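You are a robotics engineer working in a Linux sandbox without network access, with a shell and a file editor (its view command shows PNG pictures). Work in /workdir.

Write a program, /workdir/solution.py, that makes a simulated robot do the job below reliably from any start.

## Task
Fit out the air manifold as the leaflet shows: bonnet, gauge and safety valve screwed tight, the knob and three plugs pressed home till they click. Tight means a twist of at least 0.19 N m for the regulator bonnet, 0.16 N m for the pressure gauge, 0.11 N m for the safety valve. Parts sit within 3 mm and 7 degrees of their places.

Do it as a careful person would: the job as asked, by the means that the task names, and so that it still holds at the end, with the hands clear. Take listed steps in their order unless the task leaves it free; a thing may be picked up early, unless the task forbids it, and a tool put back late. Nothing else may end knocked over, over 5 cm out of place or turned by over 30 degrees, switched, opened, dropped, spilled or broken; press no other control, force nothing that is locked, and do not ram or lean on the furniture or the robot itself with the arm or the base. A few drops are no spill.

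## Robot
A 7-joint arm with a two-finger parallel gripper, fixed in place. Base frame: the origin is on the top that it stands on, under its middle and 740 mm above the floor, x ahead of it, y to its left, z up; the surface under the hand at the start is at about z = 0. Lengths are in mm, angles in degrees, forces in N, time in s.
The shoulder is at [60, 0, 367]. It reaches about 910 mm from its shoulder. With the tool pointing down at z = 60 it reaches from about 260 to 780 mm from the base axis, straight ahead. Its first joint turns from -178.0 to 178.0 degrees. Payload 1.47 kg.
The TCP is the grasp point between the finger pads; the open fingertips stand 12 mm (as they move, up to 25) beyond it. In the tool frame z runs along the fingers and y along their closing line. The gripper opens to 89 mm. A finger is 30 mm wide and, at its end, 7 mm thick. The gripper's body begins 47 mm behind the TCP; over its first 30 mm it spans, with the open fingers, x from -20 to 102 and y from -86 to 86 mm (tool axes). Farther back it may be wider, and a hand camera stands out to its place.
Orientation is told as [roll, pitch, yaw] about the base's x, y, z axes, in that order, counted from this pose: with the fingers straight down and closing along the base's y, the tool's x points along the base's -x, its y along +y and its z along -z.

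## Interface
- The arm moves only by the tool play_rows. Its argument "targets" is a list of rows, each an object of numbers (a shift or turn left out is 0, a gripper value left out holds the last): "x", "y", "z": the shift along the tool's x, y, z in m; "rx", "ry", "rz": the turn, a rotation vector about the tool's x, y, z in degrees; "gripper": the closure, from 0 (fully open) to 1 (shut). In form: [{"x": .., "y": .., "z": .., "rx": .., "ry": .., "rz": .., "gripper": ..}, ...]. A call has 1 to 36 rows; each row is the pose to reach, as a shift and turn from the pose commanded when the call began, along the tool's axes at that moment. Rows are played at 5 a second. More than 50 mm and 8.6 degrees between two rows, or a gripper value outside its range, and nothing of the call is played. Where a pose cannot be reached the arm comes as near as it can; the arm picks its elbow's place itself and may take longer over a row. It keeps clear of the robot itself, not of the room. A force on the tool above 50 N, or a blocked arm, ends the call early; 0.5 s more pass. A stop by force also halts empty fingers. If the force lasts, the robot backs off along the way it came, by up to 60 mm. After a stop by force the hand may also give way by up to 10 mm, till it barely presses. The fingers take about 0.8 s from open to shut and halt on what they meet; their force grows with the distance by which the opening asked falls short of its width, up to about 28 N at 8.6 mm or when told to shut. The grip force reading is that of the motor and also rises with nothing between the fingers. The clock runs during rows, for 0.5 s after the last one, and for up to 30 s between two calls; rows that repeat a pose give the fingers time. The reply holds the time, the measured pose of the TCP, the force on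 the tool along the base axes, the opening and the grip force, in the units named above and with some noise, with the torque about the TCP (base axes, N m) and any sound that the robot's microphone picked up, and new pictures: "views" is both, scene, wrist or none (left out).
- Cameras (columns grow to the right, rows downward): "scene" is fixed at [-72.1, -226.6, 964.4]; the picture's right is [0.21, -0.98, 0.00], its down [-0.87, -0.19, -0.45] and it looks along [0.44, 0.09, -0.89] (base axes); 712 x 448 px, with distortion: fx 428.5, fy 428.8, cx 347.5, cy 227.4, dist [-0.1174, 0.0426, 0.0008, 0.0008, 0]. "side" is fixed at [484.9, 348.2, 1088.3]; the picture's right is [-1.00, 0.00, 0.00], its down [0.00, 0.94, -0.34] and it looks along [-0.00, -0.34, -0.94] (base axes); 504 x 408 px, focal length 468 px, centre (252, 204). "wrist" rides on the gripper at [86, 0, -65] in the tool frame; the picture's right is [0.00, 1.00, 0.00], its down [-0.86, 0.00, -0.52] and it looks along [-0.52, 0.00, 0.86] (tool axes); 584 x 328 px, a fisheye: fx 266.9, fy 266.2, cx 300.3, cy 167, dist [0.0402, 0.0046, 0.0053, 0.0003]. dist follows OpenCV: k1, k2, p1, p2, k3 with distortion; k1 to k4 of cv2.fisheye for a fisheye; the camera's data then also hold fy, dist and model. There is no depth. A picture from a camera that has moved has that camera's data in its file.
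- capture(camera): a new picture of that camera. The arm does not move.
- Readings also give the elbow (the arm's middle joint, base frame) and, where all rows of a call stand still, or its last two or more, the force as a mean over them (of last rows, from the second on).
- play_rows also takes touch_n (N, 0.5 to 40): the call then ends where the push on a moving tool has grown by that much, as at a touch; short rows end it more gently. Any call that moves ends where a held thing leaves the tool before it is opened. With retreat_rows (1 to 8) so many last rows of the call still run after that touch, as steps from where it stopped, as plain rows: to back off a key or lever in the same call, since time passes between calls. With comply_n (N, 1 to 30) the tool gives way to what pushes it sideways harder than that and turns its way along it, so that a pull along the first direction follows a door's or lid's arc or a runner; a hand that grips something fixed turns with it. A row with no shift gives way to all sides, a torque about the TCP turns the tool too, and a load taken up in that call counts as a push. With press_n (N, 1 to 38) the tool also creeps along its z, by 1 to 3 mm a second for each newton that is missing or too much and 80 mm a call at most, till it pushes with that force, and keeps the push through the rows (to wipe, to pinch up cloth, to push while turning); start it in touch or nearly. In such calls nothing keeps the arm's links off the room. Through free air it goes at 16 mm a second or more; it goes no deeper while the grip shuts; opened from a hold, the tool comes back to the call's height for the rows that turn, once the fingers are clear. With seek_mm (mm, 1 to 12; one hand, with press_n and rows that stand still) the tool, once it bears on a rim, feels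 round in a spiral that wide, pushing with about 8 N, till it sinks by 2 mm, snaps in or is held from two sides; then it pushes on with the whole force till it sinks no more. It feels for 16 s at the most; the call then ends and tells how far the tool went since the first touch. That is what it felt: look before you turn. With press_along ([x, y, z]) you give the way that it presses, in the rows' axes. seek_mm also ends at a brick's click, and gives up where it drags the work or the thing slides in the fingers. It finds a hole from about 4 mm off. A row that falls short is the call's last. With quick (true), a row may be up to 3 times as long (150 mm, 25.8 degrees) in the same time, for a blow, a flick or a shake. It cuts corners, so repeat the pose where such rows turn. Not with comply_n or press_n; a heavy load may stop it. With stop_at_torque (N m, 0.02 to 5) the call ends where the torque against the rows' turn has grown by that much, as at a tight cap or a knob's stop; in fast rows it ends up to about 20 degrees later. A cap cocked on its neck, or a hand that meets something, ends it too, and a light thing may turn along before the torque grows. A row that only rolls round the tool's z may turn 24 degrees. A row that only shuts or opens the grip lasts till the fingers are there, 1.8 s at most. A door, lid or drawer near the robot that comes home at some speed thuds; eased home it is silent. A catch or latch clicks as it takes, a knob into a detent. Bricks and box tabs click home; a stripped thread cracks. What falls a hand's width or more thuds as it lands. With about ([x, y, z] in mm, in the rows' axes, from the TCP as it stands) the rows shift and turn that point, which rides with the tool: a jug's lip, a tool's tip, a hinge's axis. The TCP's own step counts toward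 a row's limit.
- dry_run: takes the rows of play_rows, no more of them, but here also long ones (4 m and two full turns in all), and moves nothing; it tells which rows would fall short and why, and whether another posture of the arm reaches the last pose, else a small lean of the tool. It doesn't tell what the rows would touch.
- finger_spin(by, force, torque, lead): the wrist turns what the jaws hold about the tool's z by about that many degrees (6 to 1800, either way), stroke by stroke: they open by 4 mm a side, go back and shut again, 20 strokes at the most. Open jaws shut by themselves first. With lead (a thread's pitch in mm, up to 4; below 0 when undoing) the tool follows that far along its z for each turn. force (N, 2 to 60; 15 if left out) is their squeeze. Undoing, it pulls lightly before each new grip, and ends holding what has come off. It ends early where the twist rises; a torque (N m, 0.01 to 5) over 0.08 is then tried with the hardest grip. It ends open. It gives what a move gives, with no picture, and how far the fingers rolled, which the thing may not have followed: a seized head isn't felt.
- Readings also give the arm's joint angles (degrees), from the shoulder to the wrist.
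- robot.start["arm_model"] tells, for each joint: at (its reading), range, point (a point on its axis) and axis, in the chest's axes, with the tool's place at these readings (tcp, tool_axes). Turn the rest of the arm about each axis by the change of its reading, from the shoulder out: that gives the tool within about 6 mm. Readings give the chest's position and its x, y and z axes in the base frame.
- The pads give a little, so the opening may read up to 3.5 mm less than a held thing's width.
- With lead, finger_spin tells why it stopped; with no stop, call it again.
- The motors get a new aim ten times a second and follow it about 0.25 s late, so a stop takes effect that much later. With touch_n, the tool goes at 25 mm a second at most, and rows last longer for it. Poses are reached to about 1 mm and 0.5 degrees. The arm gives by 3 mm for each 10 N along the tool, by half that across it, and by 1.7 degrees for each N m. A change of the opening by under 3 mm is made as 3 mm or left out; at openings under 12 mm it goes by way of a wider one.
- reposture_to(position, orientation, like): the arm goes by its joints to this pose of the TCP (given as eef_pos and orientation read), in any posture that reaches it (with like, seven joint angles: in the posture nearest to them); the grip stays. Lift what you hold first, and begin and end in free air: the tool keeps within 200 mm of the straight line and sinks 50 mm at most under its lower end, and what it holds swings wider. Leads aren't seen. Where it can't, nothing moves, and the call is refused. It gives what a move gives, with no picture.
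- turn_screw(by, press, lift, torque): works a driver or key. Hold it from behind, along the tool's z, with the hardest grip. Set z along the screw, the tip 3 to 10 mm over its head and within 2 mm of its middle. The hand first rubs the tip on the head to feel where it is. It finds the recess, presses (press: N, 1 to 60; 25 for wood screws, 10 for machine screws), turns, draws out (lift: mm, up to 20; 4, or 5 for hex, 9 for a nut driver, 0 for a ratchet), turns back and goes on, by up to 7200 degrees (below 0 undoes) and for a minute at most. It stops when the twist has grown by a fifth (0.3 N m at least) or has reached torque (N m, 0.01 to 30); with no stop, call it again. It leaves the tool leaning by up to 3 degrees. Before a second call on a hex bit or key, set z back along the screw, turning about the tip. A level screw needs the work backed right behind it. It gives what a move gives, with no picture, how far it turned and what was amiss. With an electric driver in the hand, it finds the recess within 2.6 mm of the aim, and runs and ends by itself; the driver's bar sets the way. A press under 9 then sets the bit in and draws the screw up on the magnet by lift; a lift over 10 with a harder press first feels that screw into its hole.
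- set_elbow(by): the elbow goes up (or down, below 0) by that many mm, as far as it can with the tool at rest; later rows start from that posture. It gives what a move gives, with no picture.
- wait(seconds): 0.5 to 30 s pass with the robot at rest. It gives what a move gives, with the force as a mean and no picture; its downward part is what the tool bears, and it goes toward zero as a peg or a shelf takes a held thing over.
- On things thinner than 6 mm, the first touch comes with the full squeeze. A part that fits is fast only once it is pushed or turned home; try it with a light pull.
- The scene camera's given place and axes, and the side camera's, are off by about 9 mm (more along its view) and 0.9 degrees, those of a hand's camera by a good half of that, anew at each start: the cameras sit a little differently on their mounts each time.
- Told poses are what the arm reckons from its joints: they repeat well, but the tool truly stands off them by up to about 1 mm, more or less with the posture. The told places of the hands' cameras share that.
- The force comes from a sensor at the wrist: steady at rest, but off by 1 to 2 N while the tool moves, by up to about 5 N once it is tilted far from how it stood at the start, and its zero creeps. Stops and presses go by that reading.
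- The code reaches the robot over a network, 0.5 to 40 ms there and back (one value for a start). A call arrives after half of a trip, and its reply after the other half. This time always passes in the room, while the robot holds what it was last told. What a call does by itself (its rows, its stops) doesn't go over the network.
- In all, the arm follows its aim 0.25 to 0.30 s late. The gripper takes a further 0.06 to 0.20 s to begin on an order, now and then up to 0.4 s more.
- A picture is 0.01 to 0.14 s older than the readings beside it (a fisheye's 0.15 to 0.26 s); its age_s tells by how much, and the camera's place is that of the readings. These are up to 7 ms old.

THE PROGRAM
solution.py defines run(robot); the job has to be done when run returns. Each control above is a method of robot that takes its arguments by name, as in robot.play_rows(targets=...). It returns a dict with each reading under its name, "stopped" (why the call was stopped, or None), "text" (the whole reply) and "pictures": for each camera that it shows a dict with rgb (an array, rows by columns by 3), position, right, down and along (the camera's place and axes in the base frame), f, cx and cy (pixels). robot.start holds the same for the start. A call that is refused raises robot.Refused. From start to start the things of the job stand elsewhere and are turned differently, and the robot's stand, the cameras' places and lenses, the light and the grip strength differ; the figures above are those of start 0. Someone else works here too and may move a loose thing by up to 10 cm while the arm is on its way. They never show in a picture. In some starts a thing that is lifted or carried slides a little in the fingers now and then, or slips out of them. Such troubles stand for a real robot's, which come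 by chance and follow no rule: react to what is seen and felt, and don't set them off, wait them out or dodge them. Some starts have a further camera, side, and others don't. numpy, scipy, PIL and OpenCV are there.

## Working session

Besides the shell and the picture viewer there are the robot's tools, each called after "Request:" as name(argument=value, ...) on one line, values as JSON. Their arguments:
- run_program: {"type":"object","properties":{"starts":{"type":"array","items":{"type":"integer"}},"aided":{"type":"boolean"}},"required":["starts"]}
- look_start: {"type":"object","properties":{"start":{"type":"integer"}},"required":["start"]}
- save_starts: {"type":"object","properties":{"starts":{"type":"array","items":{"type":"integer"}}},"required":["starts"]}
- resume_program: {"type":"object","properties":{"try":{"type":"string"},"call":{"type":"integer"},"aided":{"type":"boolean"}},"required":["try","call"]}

Start 0 reads:
time_s: 0.0
eef_pos: [459.8, -55.1, 262.0]
orientation: [0.0, 0.0, 0.1]
force: [0.0, 0.0, 0.0]
ft_torque: [0.0, 0.0, 0.0]
grip_width: 88.8
grip_force: 0.1
joint angles: [-96.7, -53.0, 75.9, 132.4, 53.4, 74.8, 131.1]
elbow: [137.0, 219.1, 554.1]
chest position: [0.1, 0.1, 367.0]
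chest axes: [[1.0, 0.0, 0.0], [0.0, 1.0, 0.0], [0.0, 0.0, 1.0]]
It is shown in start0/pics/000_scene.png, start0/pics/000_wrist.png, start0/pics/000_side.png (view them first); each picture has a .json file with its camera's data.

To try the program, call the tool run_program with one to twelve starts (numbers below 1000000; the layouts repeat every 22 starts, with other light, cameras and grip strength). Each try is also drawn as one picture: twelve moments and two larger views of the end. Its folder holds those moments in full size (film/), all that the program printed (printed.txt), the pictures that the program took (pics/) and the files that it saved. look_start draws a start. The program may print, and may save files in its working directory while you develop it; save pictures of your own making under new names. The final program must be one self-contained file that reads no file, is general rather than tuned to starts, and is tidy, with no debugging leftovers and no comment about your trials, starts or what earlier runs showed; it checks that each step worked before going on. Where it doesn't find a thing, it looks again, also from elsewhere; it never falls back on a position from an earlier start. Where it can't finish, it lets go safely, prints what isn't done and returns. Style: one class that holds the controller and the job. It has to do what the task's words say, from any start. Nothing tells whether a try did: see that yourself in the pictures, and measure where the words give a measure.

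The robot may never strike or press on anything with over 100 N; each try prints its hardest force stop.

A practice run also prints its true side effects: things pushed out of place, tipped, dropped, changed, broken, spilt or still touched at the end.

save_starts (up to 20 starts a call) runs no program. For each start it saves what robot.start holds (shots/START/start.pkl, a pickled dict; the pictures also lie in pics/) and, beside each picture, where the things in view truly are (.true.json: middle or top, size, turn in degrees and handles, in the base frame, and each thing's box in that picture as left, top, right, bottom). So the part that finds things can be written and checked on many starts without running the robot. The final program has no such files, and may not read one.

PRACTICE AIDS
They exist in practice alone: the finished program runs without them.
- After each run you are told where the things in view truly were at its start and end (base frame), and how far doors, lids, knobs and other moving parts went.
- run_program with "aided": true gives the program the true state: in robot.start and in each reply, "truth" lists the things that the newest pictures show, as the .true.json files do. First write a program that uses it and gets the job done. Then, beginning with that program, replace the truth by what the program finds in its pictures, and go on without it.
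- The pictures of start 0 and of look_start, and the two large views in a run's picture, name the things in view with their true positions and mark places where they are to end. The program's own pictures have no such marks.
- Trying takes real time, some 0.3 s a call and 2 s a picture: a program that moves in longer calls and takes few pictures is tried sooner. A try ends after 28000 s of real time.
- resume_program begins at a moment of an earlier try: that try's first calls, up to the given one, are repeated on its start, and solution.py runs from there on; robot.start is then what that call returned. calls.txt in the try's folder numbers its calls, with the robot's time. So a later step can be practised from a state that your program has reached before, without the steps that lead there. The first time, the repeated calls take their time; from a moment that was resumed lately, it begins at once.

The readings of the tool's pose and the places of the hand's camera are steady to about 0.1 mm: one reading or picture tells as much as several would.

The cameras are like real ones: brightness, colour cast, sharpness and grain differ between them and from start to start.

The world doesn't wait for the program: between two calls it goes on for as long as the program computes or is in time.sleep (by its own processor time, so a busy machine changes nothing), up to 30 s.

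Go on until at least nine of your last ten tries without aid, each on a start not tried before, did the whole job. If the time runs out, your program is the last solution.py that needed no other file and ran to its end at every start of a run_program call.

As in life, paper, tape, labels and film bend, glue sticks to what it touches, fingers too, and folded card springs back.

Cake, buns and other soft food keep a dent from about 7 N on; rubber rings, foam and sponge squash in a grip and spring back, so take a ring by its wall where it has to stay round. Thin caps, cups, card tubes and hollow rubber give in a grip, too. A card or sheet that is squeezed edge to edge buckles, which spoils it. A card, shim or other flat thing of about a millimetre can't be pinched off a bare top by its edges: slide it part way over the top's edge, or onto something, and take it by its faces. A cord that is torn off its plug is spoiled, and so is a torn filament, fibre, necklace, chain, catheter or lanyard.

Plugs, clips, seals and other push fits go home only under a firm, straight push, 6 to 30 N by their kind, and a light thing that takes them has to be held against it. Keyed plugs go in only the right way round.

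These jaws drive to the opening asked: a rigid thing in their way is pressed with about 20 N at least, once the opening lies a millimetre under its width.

```bash
cd /workdir; ls -laR . | head -50; cat start0/pics/*.json; nproc; free -g; python3 -V; python3 -c "import cv2, numpy, scipy; print(cv2.__version__, numpy.__version__, scipy.__version__)"; pip list 2>/dev/null
```

```text
.:
total 16
drwxr-xr-x  4 agent agent 4096 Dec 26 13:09 .
drwxr-xr-x 22 root  root  4096 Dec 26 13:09 ..
drwxr-xr-x  2 agent agent 4096 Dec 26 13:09 pics
drwxr-xr-x  3 agent agent 4096 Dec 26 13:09 start0

./pics:
total 8
drwxr-xr-x 2 agent agent 4096 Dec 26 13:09 .
drwxr-xr-x 4 agent agent 4096 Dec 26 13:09 ..

./start0:
total 12
drwxr-xr-x 3 agent agent 4096 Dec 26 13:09 .
drwxr-xr-x 4 agent agent 4096 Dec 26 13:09 ..
drwxr-xr-x 2 agent agent 4096 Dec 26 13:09 pics

./start0/pics:
total 1144
drwxr-xr-x 2 agent agent   4096 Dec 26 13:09 .
drwxr-xr-x 3 agent agent   4096 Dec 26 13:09 ..
-rw-r--r-- 1 agent agent    272 Jan  1  1970 000_scene.json
-rw-r--r-- 1 agent agent 511509 Jan  1  1970 000_scene.png
-rw-r--r-- 1 agent agent    191 Jan  1  1970 000_side.json
-rw-r--r-- 1 agent agent 323597 Jan  1  1970 000_side.png
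-rw-r--r-- 1 agent agent    261 Jan  1  1970 000_wrist.json
-rw-r--r-- 1 agent agent 311232 Jan  1  1970 000_wrist.png
{"position": [-72.1, -226.6, 964.4], "right": [0.2094, -0.9778, 0.0], "down": [-0.873, -0.187, -0.4504], "along": [0.4404, 0.0943, -0.8928], "f": 428.5, "cx": 347.5, "cy": 227.4, "fy": 428.8, "dist": [-0.1174, 0.0426, 0.0008, 0.0008, 0], "model": "radial", "age_s": 0.068}{"position": [484.9, 348.2, 1088.3], "right": [-1.0, 0.0015, 0.0], "down": [0.0014, 0.9401, -0.341], "along": [-0.0005, -0.341, -0.9401], "f": 467.5, "cx": 252.0, "cy": 204.0, "age_s": 0.097}{"position": [373.8, -55.6, 326.3], "right": [-0.0, 1.0, 0.0001], "down": [0.8556, 0.0, 0.5177], "along": [0.5177, 0.0001, -0.8556], "f": 266.9, "cx": 300.3, "cy": 167.0, "fy": 266.2, "dist": [0.0402, 0.0046, 0.0053, 0.0003], "model": "fisheye", "age_s": 0.173}2
               total        used        free      shared  buff/cache   available
Mem:               3           0           3           0           0           3
Swap:              0           0           0
Python 3.13.15
4.12.0 2.3.5 1.16.1
```

View /workdir/start0/pics/000_scene.png

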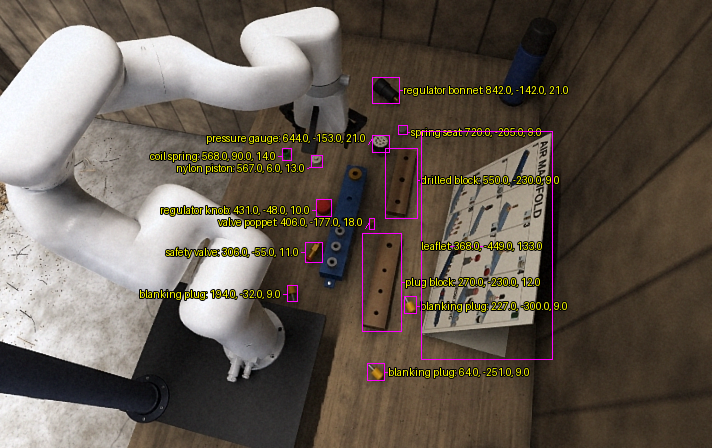

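View /workdir/start0/pics/000_wrist.png

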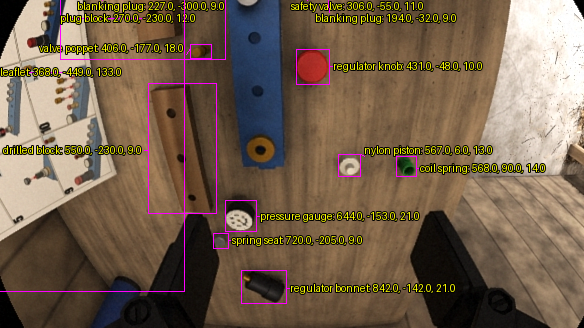

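View /workdir/start0/pics/000_side.png

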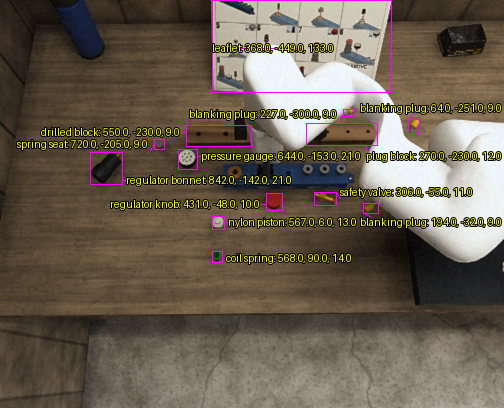

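Request:
save_starts(starts=[0,1,2,3,4,5,6,7,8,9,10,11,12,13,14,15,16,17,18,19])

```text
shots/0: start.pkl, pics/000_scene.true.json, pics/000_wrist.true.json, pics/000_side.true.json
shots/1: start.pkl, pics/000_scene.true.json, pics/000_wrist.true.json, pics/000_side.true.json
shots/2: start.pkl, pics/000_scene.true.json, pics/000_wrist.true.json, pics/000_side.true.json
shots/3: start.pkl, pics/000_scene.true.json, pics/000_wrist.true.json, pics/000_side.true.json
shots/4: start.pkl, pics/000_scene.true.json, pics/000_wrist.true.json, pics/000_side.true.json
shots/5: start.pkl, pics/000_scene.true.json, pics/000_wrist.true.json, pics/000_side.true.json
shots/6: start.pkl, pics/000_scene.true.json, pics/000_wrist.true.json, pics/000_side.true.json
shots/7: start.pkl, pics/000_scene.true.json, pics/000_wrist.true.json, pics/000_side.true.json
shots/8: start.pkl, pics/000_scene.true.json, pics/000_wrist.true.json, pics/000_side.true.json
shots/9: start.pkl, pics/000_scene.true.json, pics/000_wrist.true.json, pics/000_side.true.json
shots/10: start.pkl, pics/000_scene.true.json, pics/000_wrist.true.json, pics/000_side.true.json
shots/11: start.pkl, pics/000_scene.true.json, pics/000_wrist.true.json, pics/000_side.true.json
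shots/12: start.pkl, pics/000_scene.true.json, pics/000_wrist.true.json, pics/000_side.true.json
shots/13: start.pkl, pics/000_scene.true.json, pics/000_wrist.true.json, pics/000_side.true.json
shots/14: start.pkl, pics/000_scene.true.json, pics/000_wrist.true.json, pics/000_side.true.json
shots/15: start.pkl, pics/000_scene.true.json, pics/000_wrist.true.json, pics/000_side.true.json
shots/16: start.pkl, pics/000_scene.true.json, pics/000_wrist.true.json, pics/000_side.true.json
shots/17: start.pkl, pics/000_scene.true.json, pics/000_wrist.true.json, pics/000_side.true.json
shots/18: start.pkl, pics/000_scene.true.json, pics/000_wrist.true.json, pics/000_side.true.json
shots/19: start.pkl, pics/000_scene.true.json, pics/000_wrist.true.json, pics/000_side.true.json
```

Request:
save_starts(starts=[20,21,22,23,24,25,44,45])

```text
shots/20: start.pkl, pics/000_scene.true.json, pics/000_wrist.true.json, pics/000_side.true.json
shots/21: start.pkl, pics/000_scene.true.json, pics/000_wrist.true.json, pics/000_side.true.json
shots/22: start.pkl, pics/000_scene.true.json, pics/000_wrist.true.json, pics/000_side.true.json
shots/23: start.pkl, pics/000_scene.true.json, pics/000_wrist.true.json, pics/000_side.true.json
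shots/24: start.pkl, pics/000_scene.true.json, pics/000_wrist.true.json, pics/000_side.true.json
shots/25: start.pkl, pics/000_scene.true.json, pics/000_wrist.true.json, pics/000_side.true.json
shots/44: start.pkl, pics/000_scene.true.json, pics/000_wrist.true.json, pics/000_side.true.json
shots/45: start.pkl, pics/000_scene.true.json, pics/000_wrist.true.json, pics/000_side.true.json
```

```bash
cd /workdir; ls -R shots/0; cat shots/0/pics/000_scene.true.json; echo; python3 -c "
import pickle
d=pickle.load(open('shots/0/start.pkl','rb'))
for k,v in d.items():
    if k=='pictures':
        for c,p in v.items(): print(c,{a:(b.shape if hasattr(b,'shape') else b) for a,b in p.items()})
    else: print(k,v)
"
```

```text
shots/0:
pics
start.pkl

shots/0/pics:
000_scene.json
000_scene.png
000_scene.true.json
000_side.json
000_side.png
000_side.true.json
000_wrist.json
000_wrist.png
000_wrist.true.json
{"time_s": 0.0, "things": [{"name": "valve poppet", "centre": [406.0, -177.0, 18.0], "size": [12.0, 12.0, 36.0], "yaw": -11.0, "tilt": 0, "foot_top_z": [0.0, 36.0], "box": [369, 218, 374, 229]}, {"name": "nylon piston", "centre": [567.0, 6.0, 13.0], "size": [28.0, 28.0, 26.0], "yaw": -9.0, "tilt": 0, "foot_top_z": [0.0, 26.0], "box": [311, 155, 322, 167]}, {"name": "coil spring", "centre": [568.0, 90.0, 14.0], "size": [20.0, 20.0, 28.0], "yaw": -77.0, "tilt": 0, "foot_top_z": [0.0, 28.0], "box": [282, 148, 291, 160]}, {"name": "spring seat", "centre": [720.0, -205.0, 9.0], "size": [24.0, 24.0, 18.0], "yaw": -56.0, "tilt": 0, "foot_top_z": [0.0, 18.0], "box": [398, 125, 407, 134]}, {"name": "regulator bonnet", "centre": [842.0, -142.0, 21.0], "size": [45.0, 45.0, 84.0], "yaw": -124.0, "tilt": 95, "foot_top_z": [-5.0, 47.0], "box": [372, 77, 399, 103]}, {"name": "regulator knob",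 "centre": [431.0, -48.0, 10.0], "size": [39.0, 39.0, 20.0], "yaw": -147.0, "tilt": 0, "foot_top_z": [0.0, 20.0], "box": [316, 199, 331, 216]}, {"name": "pressure gauge", "centre": [644.0, -153.0, 21.0], "size": [44.0, 44.0, 41.0], "yaw": -179.0, "tilt": 0, "foot_top_z": [0.0, 41.0], "box": [372, 135, 389, 152]}, {"name": "safety valve", "centre": [306.0, -55.0, 11.0], "size": [23.0, 23.0, 52.0], "yaw": 162.0, "tilt": 94, "foot_top_z": [-2.0, 25.0], "box": [305, 242, 322, 262]}, {"name": "blanking plug", "centre": [194.0, -32.0, 9.0], "size": [18.0, 18.0, 39.0], "yaw": -152.0, "tilt": 90, "foot_top_z": [0.0, 18.0], "box": [287, 285, 297, 301]}, {"name": "blanking plug", "centre": [64.0, -251.0, 9.0], "size": [18.0, 18.0, 39.0], "yaw": 57.0, "tilt": 90, "foot_top_z": [0.0, 18.0], "box": [367, 363, 384, 380]}, {"name": "blanking plug", "centre": [227.0, -300.0, 9.0], "size": [18.0, 18.0, 39.0], "yaw": -51.0, "tilt": 90, "foot_top_z": [-2.0, 19.0], "box": [404, 296, 416, 313]}, {"name": "drilled block", "centre": [550.0, -230.0, 9.0], "size": [200.0, 50.0, 18.0], "yaw": 180.0, "tilt": 0, "foot_top_z": [0.0, 18.0], "box": [385, 148, 417, 218]}, {"name": "plug block", "centre": [270.0, -230.0, 12.0], "size": [230.0, 50.0, 24.0], "yaw": 180.0, "tilt": 0, "foot_top_z": [0.0, 24.0], "box": [362, 233, 401, 331]}, {"name": "leaflet", "centre": [368.0, -449.0, 133.0], "size": [420.0, 193.0, 265.0], "yaw": 176.0, "tilt": 0, "foot_top_z": [0.0, 265.0], "box": [421, 131, 552, 359]}]}
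stopped None
text time_s: 0.0
eef_pos: [459.8, -55.1, 262.0]
orientation: [0.0, 0.0, 0.1]
force: [0.0, 0.0, 0.0]
ft_torque: [0.0, 0.0, 0.0]
grip_width: 88.8
grip_force: 0.1
joint angles: [-96.7, -53.0, 75.9, 132.4, 53.4, 74.8, 131.1]
elbow: [137.0, 219.1, 554.1]
chest position: [0.1, 0.1, 367.0]
chest axes: [[1.0, 0.0, 0.0], [0.0, 1.0, 0.0], [0.0, 0.0, 1.0]]
time_s 0.0
eef_pos [459.8, -55.1, 262.0]
orientation [0.0, 0.0, 0.1]
force [0.0, 0.0, 0.0]
ft_torque [0.0, 0.0, 0.0]
grip_width 88.8
grip_force 0.1
joint angles [-96.7, -53.0, 75.9, 132.4, 53.4, 74.8, 131.1]
elbow [137.0, 219.1, 554.1]
chest position [0.1, 0.1, 367.0]
chest axes [[1.0, 0.0, 0.0], [0.0, 1.0, 0.0], [0.0, 0.0, 1.0]]
scene {'position': (3,), 'right': (3,), 'down': (3,), 'along': (3,), 'f': 428.5, 'cx': 347.5, 'cy': 227.4, 'fy': 428.8, 'dist': (5,), 'model': 'radial', 'age_s': 0.068, 'rgb': (448, 712, 3)}
wrist {'position': (3,), 'right': (3,), 'down': (3,), 'along': (3,), 'f': 266.9, 'cx': 300.3, 'cy': 167.0, 'fy': 266.2, 'dist': (4,), 'model': 'fisheye', 'age_s': 0.173, 'rgb': (328, 584, 3)}
side {'position': (3,), 'right': (3,), 'down': (3,), 'along': (3,), 'f': 467.5, 'cx': 252.0, 'cy': 204.0, 'age_s': 0.097, 'rgb': (408, 504, 3)}
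arm_model {'at': [-96.71, -52.96, 75.86, 132.37, 53.35, 74.83, 131.15], 'range': [[-175.0, 175.0], [-116.0, 118.0], [-175.0, 175.0], [-3.0, 181.0], [-175.0, 175.0], [-95.0, 178.0], [-175.0, 175.0]], 'point': [[60.0, 0.0, 0.0], [60.0, 0.0, 0.0], [87.3, 232.3, 176.5], [137.0, 218.7, 186.8], [409.5, 1.9, 141.7], [409.5, 1.9, 141.7], [459.6, -55.3, 44.7]], 'axis': [[0.0, 0.0, 1.0], [0.9931, -0.1169, 0.0], [0.0933, 0.7928, 0.6023], [0.3109, 0.5515, -0.7741], [0.6359, -0.726, -0.2618], [0.7523, 0.6588, 0.0004], [0.0002, 0.0004, -1.0]], 'slides': [False, False, False, False, False, False, False], 'tcp': [459.7, -55.2, -105.1], 'tool_axes': [[-1.0, -0.001, -0.0002], [-0.001, 1.0, 0.0004], [0.0002, 0.0004, -1.0]]}
```

```bash
cd /workdir; cat > /tmp/mont.py <<'E'
import pickle,cv2,numpy as np
for k in range(0,22,6):
    ims=[]
    for s in range(k,k+6):
        d=pickle.load(open(f'shots/{s}/start.pkl','rb'))
        im=cv2.cvtColor(d['pictures']['scene']['rgb'],cv2.COLOR_RGB2BGR)
        im=cv2.resize(im,(712,448))
        cv2.putText(im,str(s),(10,30),0,1,(0,255,255),2)
        ims.append(im)
    cv2.imwrite(f'/tmp/m{k}.png',np.vstack([np.hstack(ims[i:i+2]) for i in (0,2,4)]))
E
python3 /tmp/mont.py; python3 -c "
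import json,pickle
for s in list(range(26))+[44,45]:
    d=pickle.load(open(f'shots/{s}/start.pkl','rb'))
    print('==',s,d['eef_pos'],d['orientation'],d['joint angles'],list(d['pictures']), d['chest position'], [p['rgb'].shape for p in d['pictures'].values()])
"
```

```text
== 0 [459.8, -55.1, 262.0] [0.0, 0.0, 0.1] [-96.7, -53.0, 75.9, 132.4, 53.4, 74.8, 131.1] ['scene', 'wrist', 'side'] [0.1, 0.1, 367.0] [(448, 712, 3), (328, 584, 3), (408, 504, 3)]
== 1 [364.7, 120.1, 350.5] [0.0, 0.0, 0.1] [73.0, -40.5, -41.3, 138.7, -26.3, 75.5, -133.8] ['scene', 'wrist', 'side'] [0.1, 0.0, 366.9] [(448, 712, 3), (328, 584, 3), (408, 504, 3)]
== 2 [312.0, -401.9, 356.3] [0.1, -0.1, -0.2] [-58.5, -0.1, 0.5, 112.2, 0.2, 68.0, 122.1] ['scene', 'wrist', 'side'] [-0.1, -0.1, 367.1] [(448, 712, 3), (328, 584, 3), (408, 504, 3)]
== 3 [295.2, -294.2, 282.7] [0.1, 0.0, 0.0] [-57.1, -14.7, 5.5, 139.9, 1.7, 54.9, 127.2] ['scene', 'wrist', 'side'] [-0.2, 0.1, 367.0] [(448, 712, 3), (328, 584, 3), (408, 504, 3)]
== 4 [451.7, 138.6, 291.3] [0.0, 0.0, 0.0] [103.7, -38.0, -73.8, 129.1, -39.4, 68.7, -129.4] ['scene', 'wrist', 'side'] [-0.1, 0.2, 367.0] [(448, 712, 3), (328, 584, 3), (408, 504, 3)]
== 5 [409.3, -22.6, 363.3] [-0.1, -0.2, 0.0] [74.9, -56.6, -54.8, 131.2, -43.2, 89.9, -143.1] ['scene', 'wrist', 'side'] [-0.0, -0.2, 366.9] [(448, 712, 3), (328, 584, 3), (408, 504, 3)]
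== 6 [346.3, 383.5, 355.0] [0.0, 0.0, 0.0] [47.4, 0.7, 5.8, 111.4, -0.1, 67.9, -126.7] ['scene', 'wrist', 'side'] [-0.0, -0.1, 366.9] [(448, 712, 3), (328, 584, 3), (408, 504, 3)]
== 7 [-63.0, 354.1, 300.3] [0.0, 0.0, -0.1] [103.7, -16.5, 5.2, 138.4, 1.7, 58.0, -72.2] ['scene', 'wrist', 'side'] [0.1, 0.0, 367.0] [(448, 712, 3), (328, 584, 3), (408, 504, 3)]
== 8 [217.0, 295.5, 308.9] [0.0, 0.0, 0.0] [55.0, -25.7, 6.5, 144.5, 3.2, 61.0, -120.8] ['scene', 'wrist', 'side'] [-0.1, 0.0, 367.1] [(448, 712, 3), (328, 584, 3), (408, 504, 3)]
== 9 [180.3, 328.9, 268.2] [0.0, 0.0, 0.1] [63.1, -19.0, 6.6, 146.3, 2.7, 52.6, -112.4] ['scene', 'wrist', 'side'] [0.1, 0.1, 366.9] [(448, 712, 3), (328, 584, 3), (408, 504, 3)]
== 10 [460.5, -52.8, 327.5] [-0.1, 0.0, 0.1] [-94.8, -51.6, 67.6, 126.2, 46.9, 82.8, 133.9] ['scene', 'wrist', 'side'] [0.1, 0.1, 366.9] [(448, 712, 3), (328, 584, 3), (408, 504, 3)]
== 11 [504.5, -172.3, 293.8] [0.0, -0.1, -0.1] [3.2, 3.6, -24.9, 118.8, 1.8, 58.0, 157.5] ['scene', 'wrist', 'side'] [0.0, -0.0, 367.1] [(448, 712, 3), (328, 584, 3), (408, 504, 3)]
== 12 [462.0, -22.7, 330.5] [0.0, 0.0, 0.0] [84.7, 60.6, -113.7, 125.1, 52.9, 90.2, 133.2] ['scene', 'wrist', 'side'] [-0.1, -0.2, 367.0] [(448, 712, 3), (328, 584, 3), (408, 504, 3)]
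== 13 [324.0, -286.3, 318.5] [0.0, 0.1, 0.2] [-53.3, -14.7, 5.6, 133.6, 1.5, 61.1, 131.2] ['scene', 'wrist', 'side'] [0.0, -0.1, 367.1] [(448, 712, 3), (328, 584, 3), (408, 504, 3)]
== 14 [462.1, -20.7, 288.5] [0.1, 0.0, -0.1] [74.8, -33.9, -69.8, 132.4, -35.1, 65.4, -154.8] ['scene', 'wrist', 'side'] [-0.1, 0.0, 366.8] [(448, 712, 3), (328, 584, 3), (408, 504, 3)]
== 15 [462.3, 267.4, 295.1] [0.0, 0.0, -0.1] [17.2, 4.6, 16.8, 117.2, -1.5, 58.5, -145.1] ['scene', 'wrist', 'side'] [-0.0, 0.0, 366.9] [(448, 712, 3), (328, 584, 3), (408, 504, 3)]
== 16 [432.1, 313.8, 301.6] [0.0, 0.0, 0.0] [31.7, 4.7, 8.7, 115.7, -0.8, 59.6, -139.2] ['scene', 'wrist', 'side'] [0.0, 0.2, 367.1] [(448, 712, 3), (328, 584, 3), (408, 504, 3)]
== 17 [-54.9, 483.1, 297.7] [0.0, 0.0, 0.0] [97.5, 6.7, 6.2, 113.8, -0.8, 59.5, -76.0] ['scene', 'wrist', 'side'] [-0.1, 0.0, 367.0] [(448, 712, 3), (328, 584, 3), (408, 504, 3)]
== 18 [118.4, 511.1, 354.1] [0.0, 0.0, 0.0] [78.1, 7.6, 5.7, 103.3, -0.8, 69.1, -96.0] ['scene', 'wrist', 'side'] [0.1, -0.1, 367.1] [(448, 712, 3), (328, 584, 3), (408, 504, 3)]
== 19 [332.1, 366.9, 304.0] [0.0, 0.0, -0.1] [45.9, -1.0, 7.5, 122.0, 0.1, 59.1, -126.6] ['scene', 'wrist', 'side'] [-0.0, -0.0, 367.0] [(448, 712, 3), (328, 584, 3), (408, 504, 3)]
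== 20 [51.9, 383.3, 337.0] [0.0, 0.0, -0.1] [84.4, -17.0, 6.2, 132.6, 2.0, 64.3, -90.5] ['scene', 'wrist', 'side'] [0.0, 0.1, 366.8] [(448, 712, 3), (328, 584, 3), (408, 504, 3)]
== 21 [355.1, 387.1, 276.1] [-0.1, 0.0, 0.0] [47.0, 6.4, 5.9, 118.0, -0.8, 55.7, -126.7] ['scene', 'wrist', 'side'] [0.1, -0.0, 367.0] [(448, 712, 3), (328, 584, 3), (408, 504, 3)]
== 22 [463.7, -264.6, 265.1] [0.0, 0.0, 0.0] [-51.1, 6.7, 18.3, 119.9, -2.7, 53.7, 148.8] ['scene', 'wrist', 'side'] [0.1, -0.1, 367.0] [(448, 712, 3), (328, 584, 3), (408, 504, 3)]
== 23 [431.6, -165.7, 342.4] [-0.1, 0.1, 0.0] [-54.4, -14.2, 28.0, 127.5, 7.2, 65.4, 149.9] ['scene', 'wrist', 'side'] [0.0, -0.1, 367.0] [(448, 712, 3), (328, 584, 3), (408, 504, 3)]
== 24 [382.9, 83.4, 367.2] [0.0, 0.0, -0.1] [70.9, -42.0, -43.5, 135.2, -27.9, 79.3, -138.6] ['scene', 'wrist', 'side'] [-0.1, 0.0, 367.0] [(448, 712, 3), (328, 584, 3), (408, 504, 3)]
== 25 [459.3, -61.1, 295.5] [0.0, -0.1, 0.1] [-96.8, -53.0, 71.3, 129.4, 50.3, 79.3, 131.2] ['scene', 'wrist', 'side'] [-0.0, 0.0, 367.0] [(448, 712, 3), (328, 584, 3), (408, 504, 3)]
== 44 [381.9, 86.7, 371.0] [0.0, 0.0, 0.0] [73.0, -42.9, -44.1, 134.5, -28.7, 80.5, -137.2] ['scene', 'wrist', 'side'] [-0.1, -0.0, 367.0] [(448, 712, 3), (328, 584, 3), (408, 504, 3)]
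== 45 [429.8, -171.8, 320.0] [0.0, 0.0, 0.0] [-51.0, -12.4, 24.6, 130.1, 5.8, 61.3, 150.3] ['scene', 'wrist', 'side'] [-0.1, -0.2, 367.1] [(448, 712, 3), (328, 584, 3), (408, 504, 3)]
```

View /tmp/m0.png

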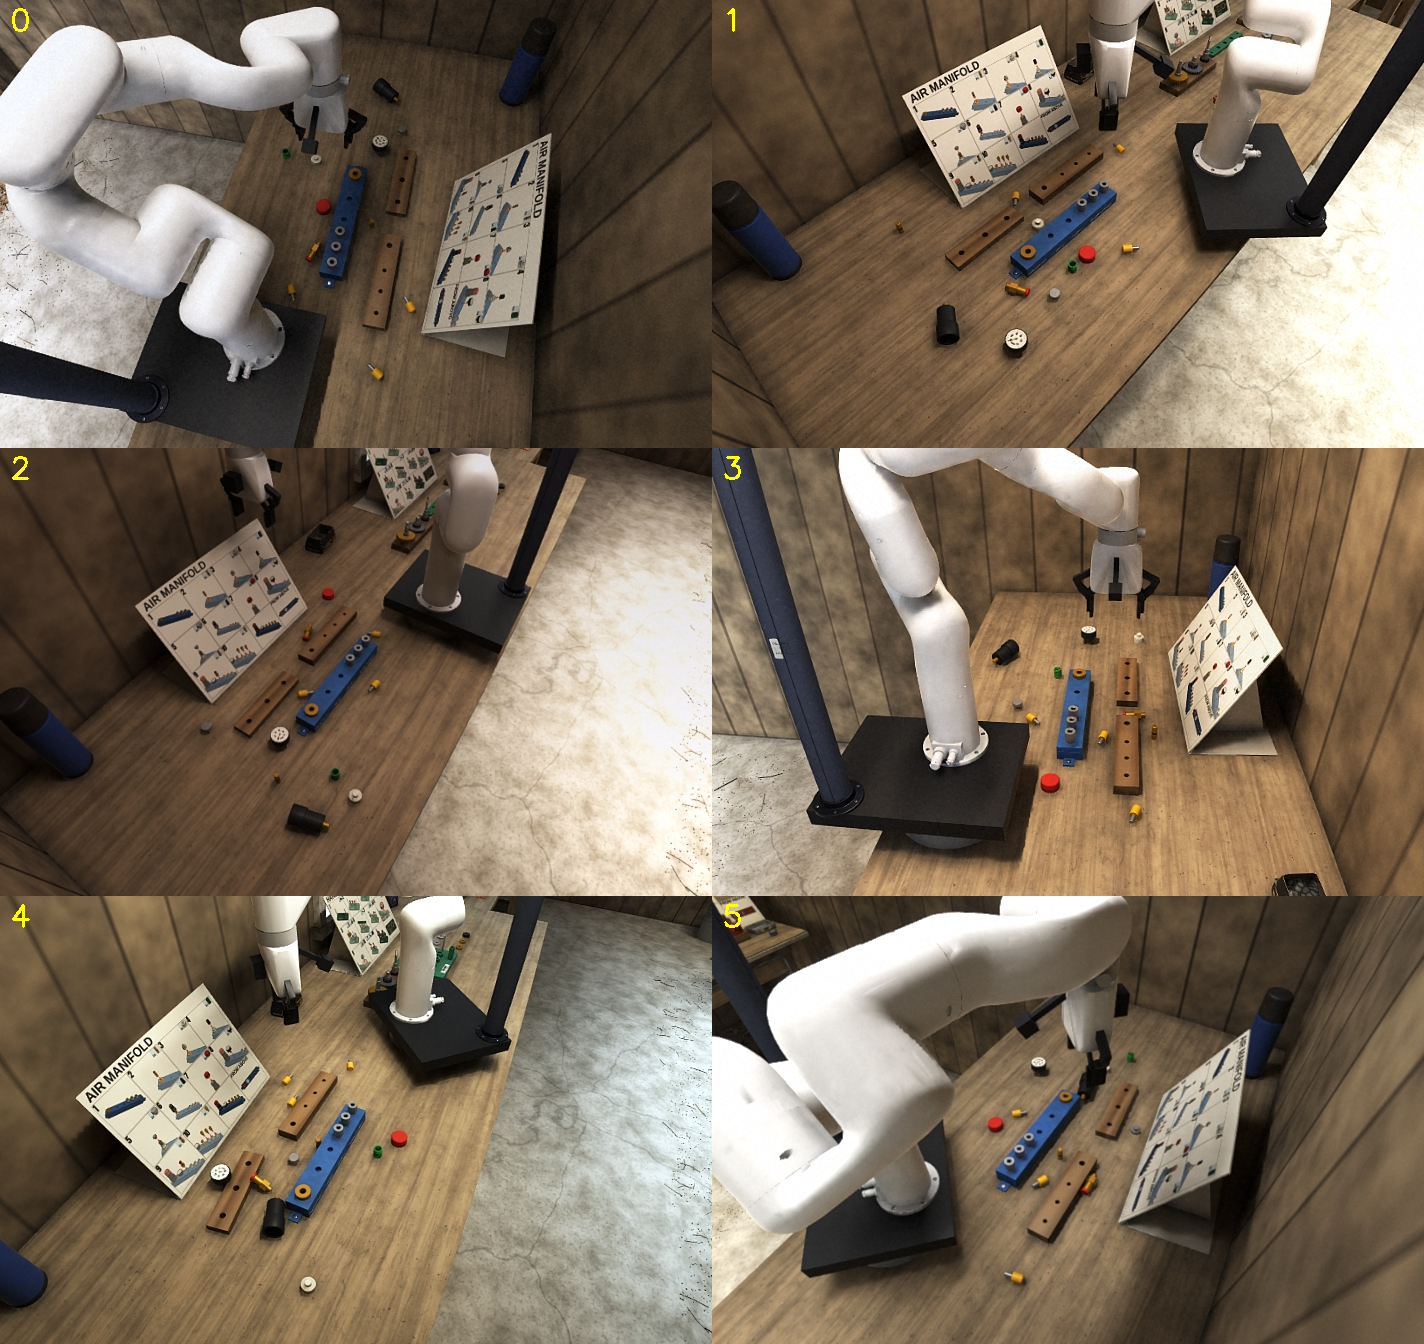

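View /tmp/m6.png

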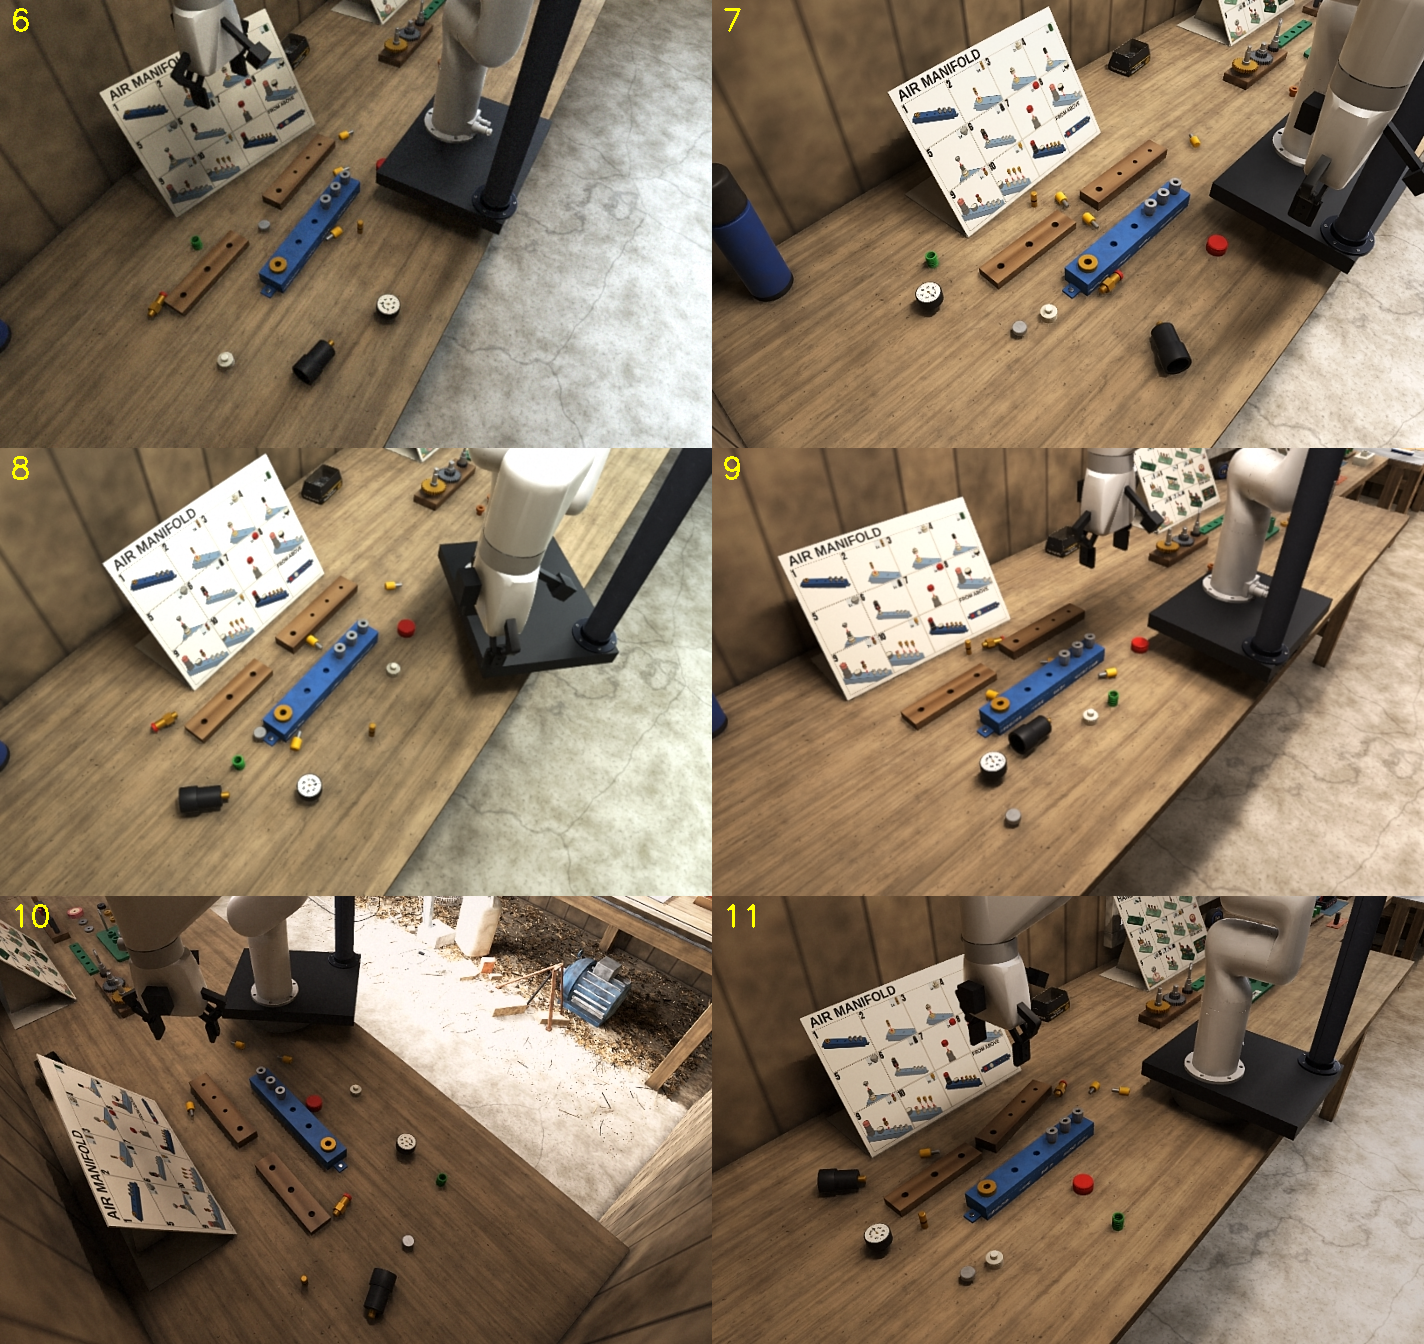

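```bash
cd /workdir; cat > /tmp/tr.py <<'E'
import json,pickle,numpy as np
for s in list(range(26))+[44,45]:
    T={}
    for c in ('scene','side','wrist'):
        for t in json.load(open(f'shots/{s}/pics/000_{c}.true.json'))['things']:
            T[(t['name'],tuple(t['centre']))]=t
    print('==',s,' | '.join(f"{n.split()[-1] if 'block' not in n else n[:4]} {c[0]:.0f},{c[1]:.0f},{c[2]:.0f} t{t['tilt']}"+(f" y{t['yaw']:.0f}" if 'block' in n or 'leaf' in n else '') for (n,c),t in sorted(T.items())))
E
python3 /tmp/tr.py
```

```text
== 0 plug 64,-251,9 t90 | plug 194,-32,9 t90 | plug 227,-300,9 t90 | spring 568,90,14 t0 | dril 550,-230,9 t0 y180 | leaflet 368,-449,133 t0 y176 | piston 567,6,13 t0 | plug 270,-230,12 t0 y180 | gauge 644,-153,21 t0 | bonnet 842,-142,21 t95 | knob 431,-48,10 t0 | valve 306,-55,11 t94 | seat 720,-205,9 t0 | poppet 406,-177,18 t0
== 1 plug 281,-140,9 t90 | plug 287,196,9 t90 | plug 556,41,9 t90 | spring 423,245,14 t0 | dril 622,155,9 t0 y-135 | leaflet 602,-151,133 t0 y-136 | piston 500,123,13 t0 | plug 424,-43,12 t0 y-135 | gauge 539,424,21 t0 | bonnet 684,375,21 t95 | knob 388,210,10 t0 | valve 543,297,11 t94 | seat 463,311,9 t0 | poppet 829,130,18 t0
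== 2 plug 198,-123,9 t90 | plug 364,-30,9 t90 | plug 473,-166,9 t90 | spring 624,20,14 t0 | leaflet 416,-447,133 t0 y180 | piston 643,84,13 t0 | plug 270,-230,12 t0 y180 | gauge 619,-134,21 t0 | bonnet 741,34,21 t95 | knob 123,-330,10 t0 | valve 297,-285,11 t94 | seat 688,-311,9 t0 | poppet 702,-82,18 t0
== 3 plug -4,-346,9 t90 | plug 215,-277,9 t90 | plug 270,-117,9 t90 | spring 467,-151,14 t0 | dril 450,-330,9 t0 y-180 | leaflet 398,-548,133 t0 y-177 | piston 674,-363,13 t0 | plug 170,-330,12 t0 y180 | gauge 659,-219,21 t0 | bonnet 541,6,21 t95 | knob 67,-179,10 t0 | valve 302,-347,11 t94 | seat 327,-68,9 t0 | poppet 234,-391,18 t0
== 4 plug 271,59,9 t90 | plug 451,56,9 t90 | plug 459,139,9 t90 | spring 322,374,14 t0 | dril 651,360,9 t0 y-125 | leaflet 704,118,133 t0 y-132 | piston 567,614,13 t0 | plug 424,170,12 t0 y-135 | gauge 675,323,21 t0 | bonnet 588,454,21 t95 | knob 258,353,10 t0 | valve 595,366,17 t65 | seat 510,322,9 t0 | poppet 445,307,18 t0
== 5 plug 227,-192,9 t90 | plug 326,6,9 t90 | plug 327,229,9 t90 | spring 690,362,14 t0 | dril 578,174,9 t0 y-130 | leaflet 667,-29,133 t0 y-128 | piston 600,340,13 t0 | plug 371,-40,12 t0 y-134 | gauge 414,381,21 t0 | bonnet 518,261,21 t95 | knob 259,205,10 t0 | valve 434,-29,11 t94 | seat 597,96,9 t180 | poppet 390,64,18 t0
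== 6 plug 169,339,9 t90 | plug 247,173,9 t90 | plug 300,60,9 t90 | spring 402,503,14 t0 | dril 338,543,9 t0 y-92 | leaflet 534,242,133 t0 y-104 | piston 190,674,13 t0 | plug 330,220,12 t0 y-90 | gauge -13,443,21 t0 | bonnet 48,591,21 t95 | knob 168,112,10 t0 | valve 375,654,11 t94 | seat 307,395,9 t0 | poppet 126,300,18 t0
== 7 plug 290,372,9 t90 | plug 291,19,9 t90 | plug 370,368,9 t90 | spring 434,645,14 t0 | piston 202,579,13 t0 | gauge 360,702,21 t0 | bonnet 20,498,21 t95 | knob 79,259,10 t0 | valve 168,462,11 t94 | seat 214,634,9 t0 | poppet 408,411,18 t0
== 8 plug 241,-106,9 t90 | plug 440,40,9 t90 | plug 500,265,9 t90 | spring 610,299,14 t0 | piston 291,131,13 t0 | gauge 487,371,21 t0 | bonnet 669,361,21 t95 | knob 240,26,10 t0 | valve 749,189,11 t94 | seat 568,242,9 t0 | poppet 359,268,18 t0
== 9 plug 144,340,9 t90 | plug 258,393,9 t90 | plug 260,544,9 t90 | spring 85,397,14 t0 | dril 330,600,9 t0 y-90 | piston 88,463,13 t0 | plug 348,316,12 t0 y-92 | gauge 119,675,21 t0 | bonnet 131,569,21 t95 | knob 152,212,10 t0 | valve 396,429,11 t94 | seat 34,713,9 t0 | poppet 416,483,18 t0
== 10 plug 172,-92,9 t90 | plug 213,43,9 t90 | plug 397,-153,9 t90 | spring 534,434,14 t0 | dril 587,120,9 t0 y-135 | leaflet 596,-185,133 t0 y-138 | piston 303,235,13 t0 | plug 389,-78,12 t0 y-135 | gauge 461,356,21 t0 | bonnet 784,309,21 t95 | knob 352,138,10 t0 | valve 610,227,11 t94 | seat 676,363,9 t0 | poppet 770,173,18 t0
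== 11 plug 148,-174,9 t90 | plug 180,-227,9 t90 | plug 561,-344,9 t90 | spring 469,50,14 t0 | dril 600,-280,9 t0 y180 | leaflet 431,-514,133 t0 y178 | piston 661,-58,13 t0 | plug 363,-295,12 t0 y-168 | gauge 765,-225,21 t0 | bonnet 725,-398,21 t95 | knob 434,-54,10 t0 | valve 233,-281,11 t94 | seat 709,-69,9 t0 | poppet 687,-206,18 t0
== 12 plug 276,91,9 t90 | plug 400,383,9 t90 | plug 550,308,9 t90 | spring 788,342,14 t0 | leaflet 701,59,133 t0 y-138 | piston 687,488,13 t0 | plug 444,109,12 t0 y-140 | gauge 608,219,21 t0 | bonnet 402,500,21 t95 | knob 175,32,10 t0 | valve 441,49,11 t94 | seat 362,421,9 t0 | poppet 446,413,18 t0
== 13 plug 164,-220,9 t90 | plug 214,-104,9 t90 | plug 422,-388,9 t90 | spring 661,-214,14 t0 | dril 550,-330,9 t0 y180 | leaflet 306,-530,133 t0 y179 | piston 587,-149,13 t0 | plug 270,-330,12 t0 y180 | gauge 323,-111,21 t0 | bonnet 811,-332,21 t95 | knob 13,-208,10 t0 | valve 368,-288,11 t94 | seat 419,-120,9 t0 | poppet 706,-275,18 t0
== 14 plug 328,47,9 t90 | plug 410,32,9 t90 | plug 499,-172,9 t90 | spring 680,421,14 t0 | dril 693,226,9 t0 y-135 | leaflet 767,-6,133 t0 y-139 | piston 677,340,13 t0 | plug 495,28,12 t0 y-135 | gauge 553,335,21 t0 | bonnet 587,453,21 t95 | knob 350,243,10 t0 | valve 561,-1,11 t94 | seat 592,32,9 t0 | poppet 620,380,18 t0
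== 15 plug 296,-85,9 t90 | plug 372,-174,9 t90 | plug 547,3,9 t90 | spring 561,352,14 t0 | dril 552,85,9 t0 y-135 | piston 518,270,13 t0 | gauge 382,14,21 t0 | bonnet 728,345,21 t95 | knob 189,32,10 t0 | valve 487,125,11 t94 | seat 473,335,9 t0 | poppet 495,229,18 t0
== 16 plug 229,99,9 t90 | plug 361,9,9 t90 | plug 361,212,9 t90 | spring 560,397,14 t0 | dril 587,332,9 t0 y-135 | leaflet 637,53,133 t0 y-140 | piston 561,565,13 t0 | plug 389,134,12 t0 y-135 | gauge 453,540,21 t0 | bonnet 280,431,21 t95 | knob 437,279,10 t0 | valve 390,365,11 t94 | seat 340,166,9 t0 | poppet 724,328,18 t0
== 17 plug 137,232,9 t90 | plug 322,-44,9 t90 | plug 391,161,9 t90 | spring 126,413,14 t0 | piston 345,603,13 t0 | gauge 265,396,21 t0 | bonnet 226,761,21 t95 | knob 154,-73,10 t0 | valve 268,52,11 t94 | seat 237,567,9 t0 | poppet 264,235,18 t0
== 18 plug 277,122,9 t90 | plug 310,286,9 t90 | plug 321,399,9 t90 | spring 683,342,14 t0 | piston 524,537,13 t0 | gauge 572,385,21 t0 | bonnet 385,511,21 t95 | knob 204,229,10 t0 | valve 297,10,11 t94 | seat 722,474,9 t0 | poppet 523,175,18 t0
== 19 plug 308,-30,9 t90 | plug 344,312,9 t90 | plug 492,222,9 t90 | spring 736,369,14 t0 | dril 622,297,9 t0 y-135 | piston 540,558,13 t0 | plug 384,112,12 t0 y-133 | gauge 457,380,21 t0 | bonnet 396,495,21 t95 | knob 335,387,10 t0 | valve 479,147,11 t94 | seat 753,422,9 t0 | poppet 513,479,18 t0
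== 20 plug 85,282,9 t90 | plug 399,184,9 t90 | plug 402,79,9 t90 | spring 706,329,14 t0 | piston 484,387,13 t0 | gauge 265,454,21 t0 | bonnet 370,481,21 t95 | knob 221,245,10 t0 | valve 215,60,11 t94 | seat 617,278,9 t0 | poppet 619,381,18 t0
== 21 plug 303,84,9 t90 | plug 405,33,27 t0 | plug 439,192,9 t90 | spring 591,344,14 t0 | dril 516,191,9 t0 y-135 | piston 749,343,13 t0 | gauge 369,361,21 t0 | bonnet 217,287,21 t95 | knob 250,197,10 t0 | valve 618,246,11 t94 | seat 522,296,9 t0 | poppet 268,255,18 t0
== 22 plug 64,-251,9 t90 | plug 194,-32,9 t90 | plug 227,-300,9 t90 | spring 568,90,14 t0 | dril 550,-230,9 t0 y180 | leaflet 368,-449,133 t0 y176 | piston 567,6,13 t0 | plug 270,-230,12 t0 y180 | gauge 644,-153,21 t0 | bonnet 842,-142,21 t95 | knob 431,-48,10 t0 | valve 306,-55,11 t94 | seat 720,-205,9 t0 | poppet 406,-177,18 t0
== 23 plug 281,-140,9 t90 | plug 287,196,9 t90 | plug 556,41,9 t90 | spring 423,245,14 t0 | leaflet 602,-151,133 t0 y-136 | piston 500,123,13 t0 | plug 424,-43,12 t0 y-135 | gauge 539,424,21 t0 | bonnet 684,375,21 t95 | knob 388,210,10 t0 | valve 543,297,11 t94 | seat 463,311,9 t0 | poppet 829,130,18 t0
== 24 plug 198,-123,9 t90 | plug 364,-30,9 t90 | plug 473,-166,9 t90 | spring 624,20,14 t0 | piston 643,84,13 t0 | gauge 619,-134,21 t0 | bonnet 741,34,21 t95 | knob 123,-330,10 t0 | valve 297,-285,11 t94 | seat 688,-311,9 t0 | poppet 702,-82,18 t0
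== 25 plug -4,-346,9 t90 | plug 215,-277,9 t90 | plug 270,-117,9 t90 | spring 467,-151,14 t0 | dril 450,-330,9 t0 y180 | piston 674,-363,13 t0 | gauge 659,-219,21 t0 | bonnet 541,6,21 t95 | knob 67,-179,10 t0 | valve 302,-347,11 t94 | seat 327,-68,9 t0 | poppet 234,-391,18 t0
== 44 plug 64,-251,9 t90 | plug 194,-32,9 t90 | plug 227,-300,9 t90 | spring 568,90,14 t0 | piston 567,6,13 t0 | gauge 644,-153,21 t0 | bonnet 842,-142,21 t95 | knob 431,-48,10 t0 | valve 306,-55,11 t94 | seat 720,-205,9 t0 | poppet 406,-177,18 t0
== 45 plug 281,-140,9 t90 | plug 287,196,9 t90 | plug 556,41,9 t90 | spring 423,245,14 t0 | leaflet 602,-151,133 t0 y-136 | piston 500,123,13 t0 | plug 424,-42,12 t0 y-135 | gauge 539,424,21 t0 | bonnet 684,375,21 t95 | knob 388,210,10 t0 | valve 543,297,11 t94 | seat 463,311,9 t0 | poppet 829,130,18 t0
```

```bash
mkdir -p /workdir/dev; cd /workdir; cat > dev/base.py <<'E'
import numpy as np, cv2, pickle, time
from scipy.spatial.transform import Rotation as Rot
R0=np.diag([-1.,1,-1])
def ori2R(o): return Rot.from_euler('xyz',o,degrees=True).as_matrix()@R0
def R2ori(R): return Rot.from_matrix(R@R0).as_euler('xyz',degrees=True)
def unit(v):
    v=np.array(v,float); return v/np.linalg.norm(v)
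def Rz(a): return Rot.from_euler('z',a,degrees=True).as_matrix()
def Rax(ax,a): return Rot.from_rotvec(unit(ax)*np.radians(a)).as_matrix()
CAMP=np.array([86.,0,-65]); CAMR=np.array([[0,1,0],[-.8556,0,-.5177],[-.5177,0,.8556]]).T
class B:
    def __init__(s,robot):
        s.r=robot; s.last=robot.start
        s.p=np.array(s.last['eef_pos'],float); s.R=ori2R(s.last['orientation']); s.n=0
    def upd(s,o,tag=''):
        s.last=o
        print(tag,'t',o['time_s'],'pos',o['eef_pos'],'ori',o['orientation'],'F',o['force'],'T',o['ft_torque'],'w',o['grip_width'],o['grip_force'],'J',o['joint angles'],'STOP' if o['stopped'] else '',o['stopped'] or '')
        ex=[l for l in o['text'].split('\n') if l.split(':')[0] not in ('time_s','eef_pos','orientation','force','ft_torque','grip_width','grip_force','joint angles','elbow','chest position','chest axes')]
        if ex: print('   >>',ex)
        return o
    def sync(s):
        s.p=np.array(s.last['eef_pos'],float); s.R=ori2R(s.last['orientation'])
    def go(s,p=None,R=None,g=None,step=45,rstep=8,hold=0,tag='go',**kw):
        p=s.p if p is None else np.array(p,float); R=s.R if R is None else R
        rv=Rot.from_matrix(s.R.T@R).as_rotvec()
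        n=max(1,int(np.ceil(np.linalg.norm(p-s.p)/step)),int(np.ceil(np.degrees(np.linalg.norm(rv))/rstep)))
        p0,Ra=s.p.copy(),s.R.copy()
        poses=[(p0+(p-p0)*i/n,Ra@Rot.from_rotvec(rv*i/n).as_matrix()) for i in range(1,n+1)]+[(p,R)]*hold
        for k in range(0,len(poses),36):
            rows=[]
            for q,Q in poses[k:k+36]:
                d=s.R.T@(q-s.p)/1000; r=np.degrees(Rot.from_matrix(s.R.T@Q).as_rotvec())
                row=dict(x=d[0],y=d[1],z=d[2],rx=r[0],ry=r[1],rz=r[2])
                if g is not None: row['gripper']=g
                rows.append({a:float(b) for a,b in row.items()})
            o=s.upd(s.r.play_rows(targets=rows,**kw),tag)
            s.p,s.R=q,Q
            if o['stopped'] or kw.get('press_n') or kw.get('comply_n'): s.sync(); break
        return o
    def snap(s,name,cam='wrist'):
        o=s.r.capture(camera=cam)
        pic=o['pictures'][cam]
        pickle.dump(dict(pic=pic,eef=o.get('eef_pos'),ori=o.get('orientation'),truth=o.get('truth'),w=o.get('grip_width')),open(f'{name}.pkl','wb'))
        return pic
    def cam_pose(s,pos,target,down=(0,0,-1)):
        a=unit(np.array(target,float)-pos); d=unit(np.array(down,float)-a*np.dot(a,down)); r=np.cross(d,a)
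        R=np.array([r,d,a]).T@CAMR.T
        return np.array(pos,float)-R@CAMP,R
E
cat > dev/e1.py <<'E'
def run(robot):
    b=B(robot)
    print([m for m in dir(robot) if not m.startswith('_')])
    b.go([400,-150,330],g=0)
    for i,(x,z,y) in enumerate([(368,260,-200),(480,250,-310),(368,250,-310),(260,250,-310)]):
        p,R=b.cam_pose(np.array([x,y,z]),[x,y-150,z-105],down=(0,0,-1))
        print(p,R2ori(R))
        o=b.upd(robot.reposture_to(position=list(p),orientation=list(R2ori(R)))) if i==0 else b.go(p,R)
        if i==0: b.sync()
        b.snap(f'leaf{i}')
E
cat dev/base.py dev/e1.py > solution.py
python3 -c "
exec(open('dev/base.py').read())
for x,z,y in [(368,260,-200),(480,250,-310)]:
    p,R=B.cam_pose(None,np.array([x,y,z]),[x,y-150,z-105],down=(0,0,-1)); print(p,R)
    p,R=B.cam_pose(None,np.array([x,y,z]),[x,y-150,z-105],down=(0,0,1)); print(p,R)
"; python3 - <<'E'
import pickle,cv2
d=pickle.load(open('/workdir/shots/7/start.pkl','rb'))
im=cv2.cvtColor(d['pictures']['scene']['rgb'],cv2.COLOR_RGB2BGR)[0:250,160:400]
cv2.imwrite('/tmp/a.png',cv2.resize(im,None,fx=4,fy=4,interpolation=cv2.INTER_CUBIC))
E
```

```text
[ 368.         -259.13578922  169.86282825] [[ 0.         -1.          0.        ]
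 [-0.06653802  0.         -0.99781629]
 [ 0.99781629  0.         -0.06653802]]
[ 368.         -304.93375366  235.28849173] [[ 0.          1.          0.        ]
 [ 0.91477075  0.         -0.40405338]
 [-0.40405338  0.         -0.91477075]]
[ 480.         -369.13578922  159.86282825] [[ 0.         -1.          0.        ]
 [-0.06653802  0.         -0.99781629]
 [ 0.99781629  0.         -0.06653802]]
[ 480.         -414.93375366  225.28849173] [[ 0.          1.          0.        ]
 [ 0.91477075  0.         -0.40405338]
 [-0.40405338  0.         -0.91477075]]
```

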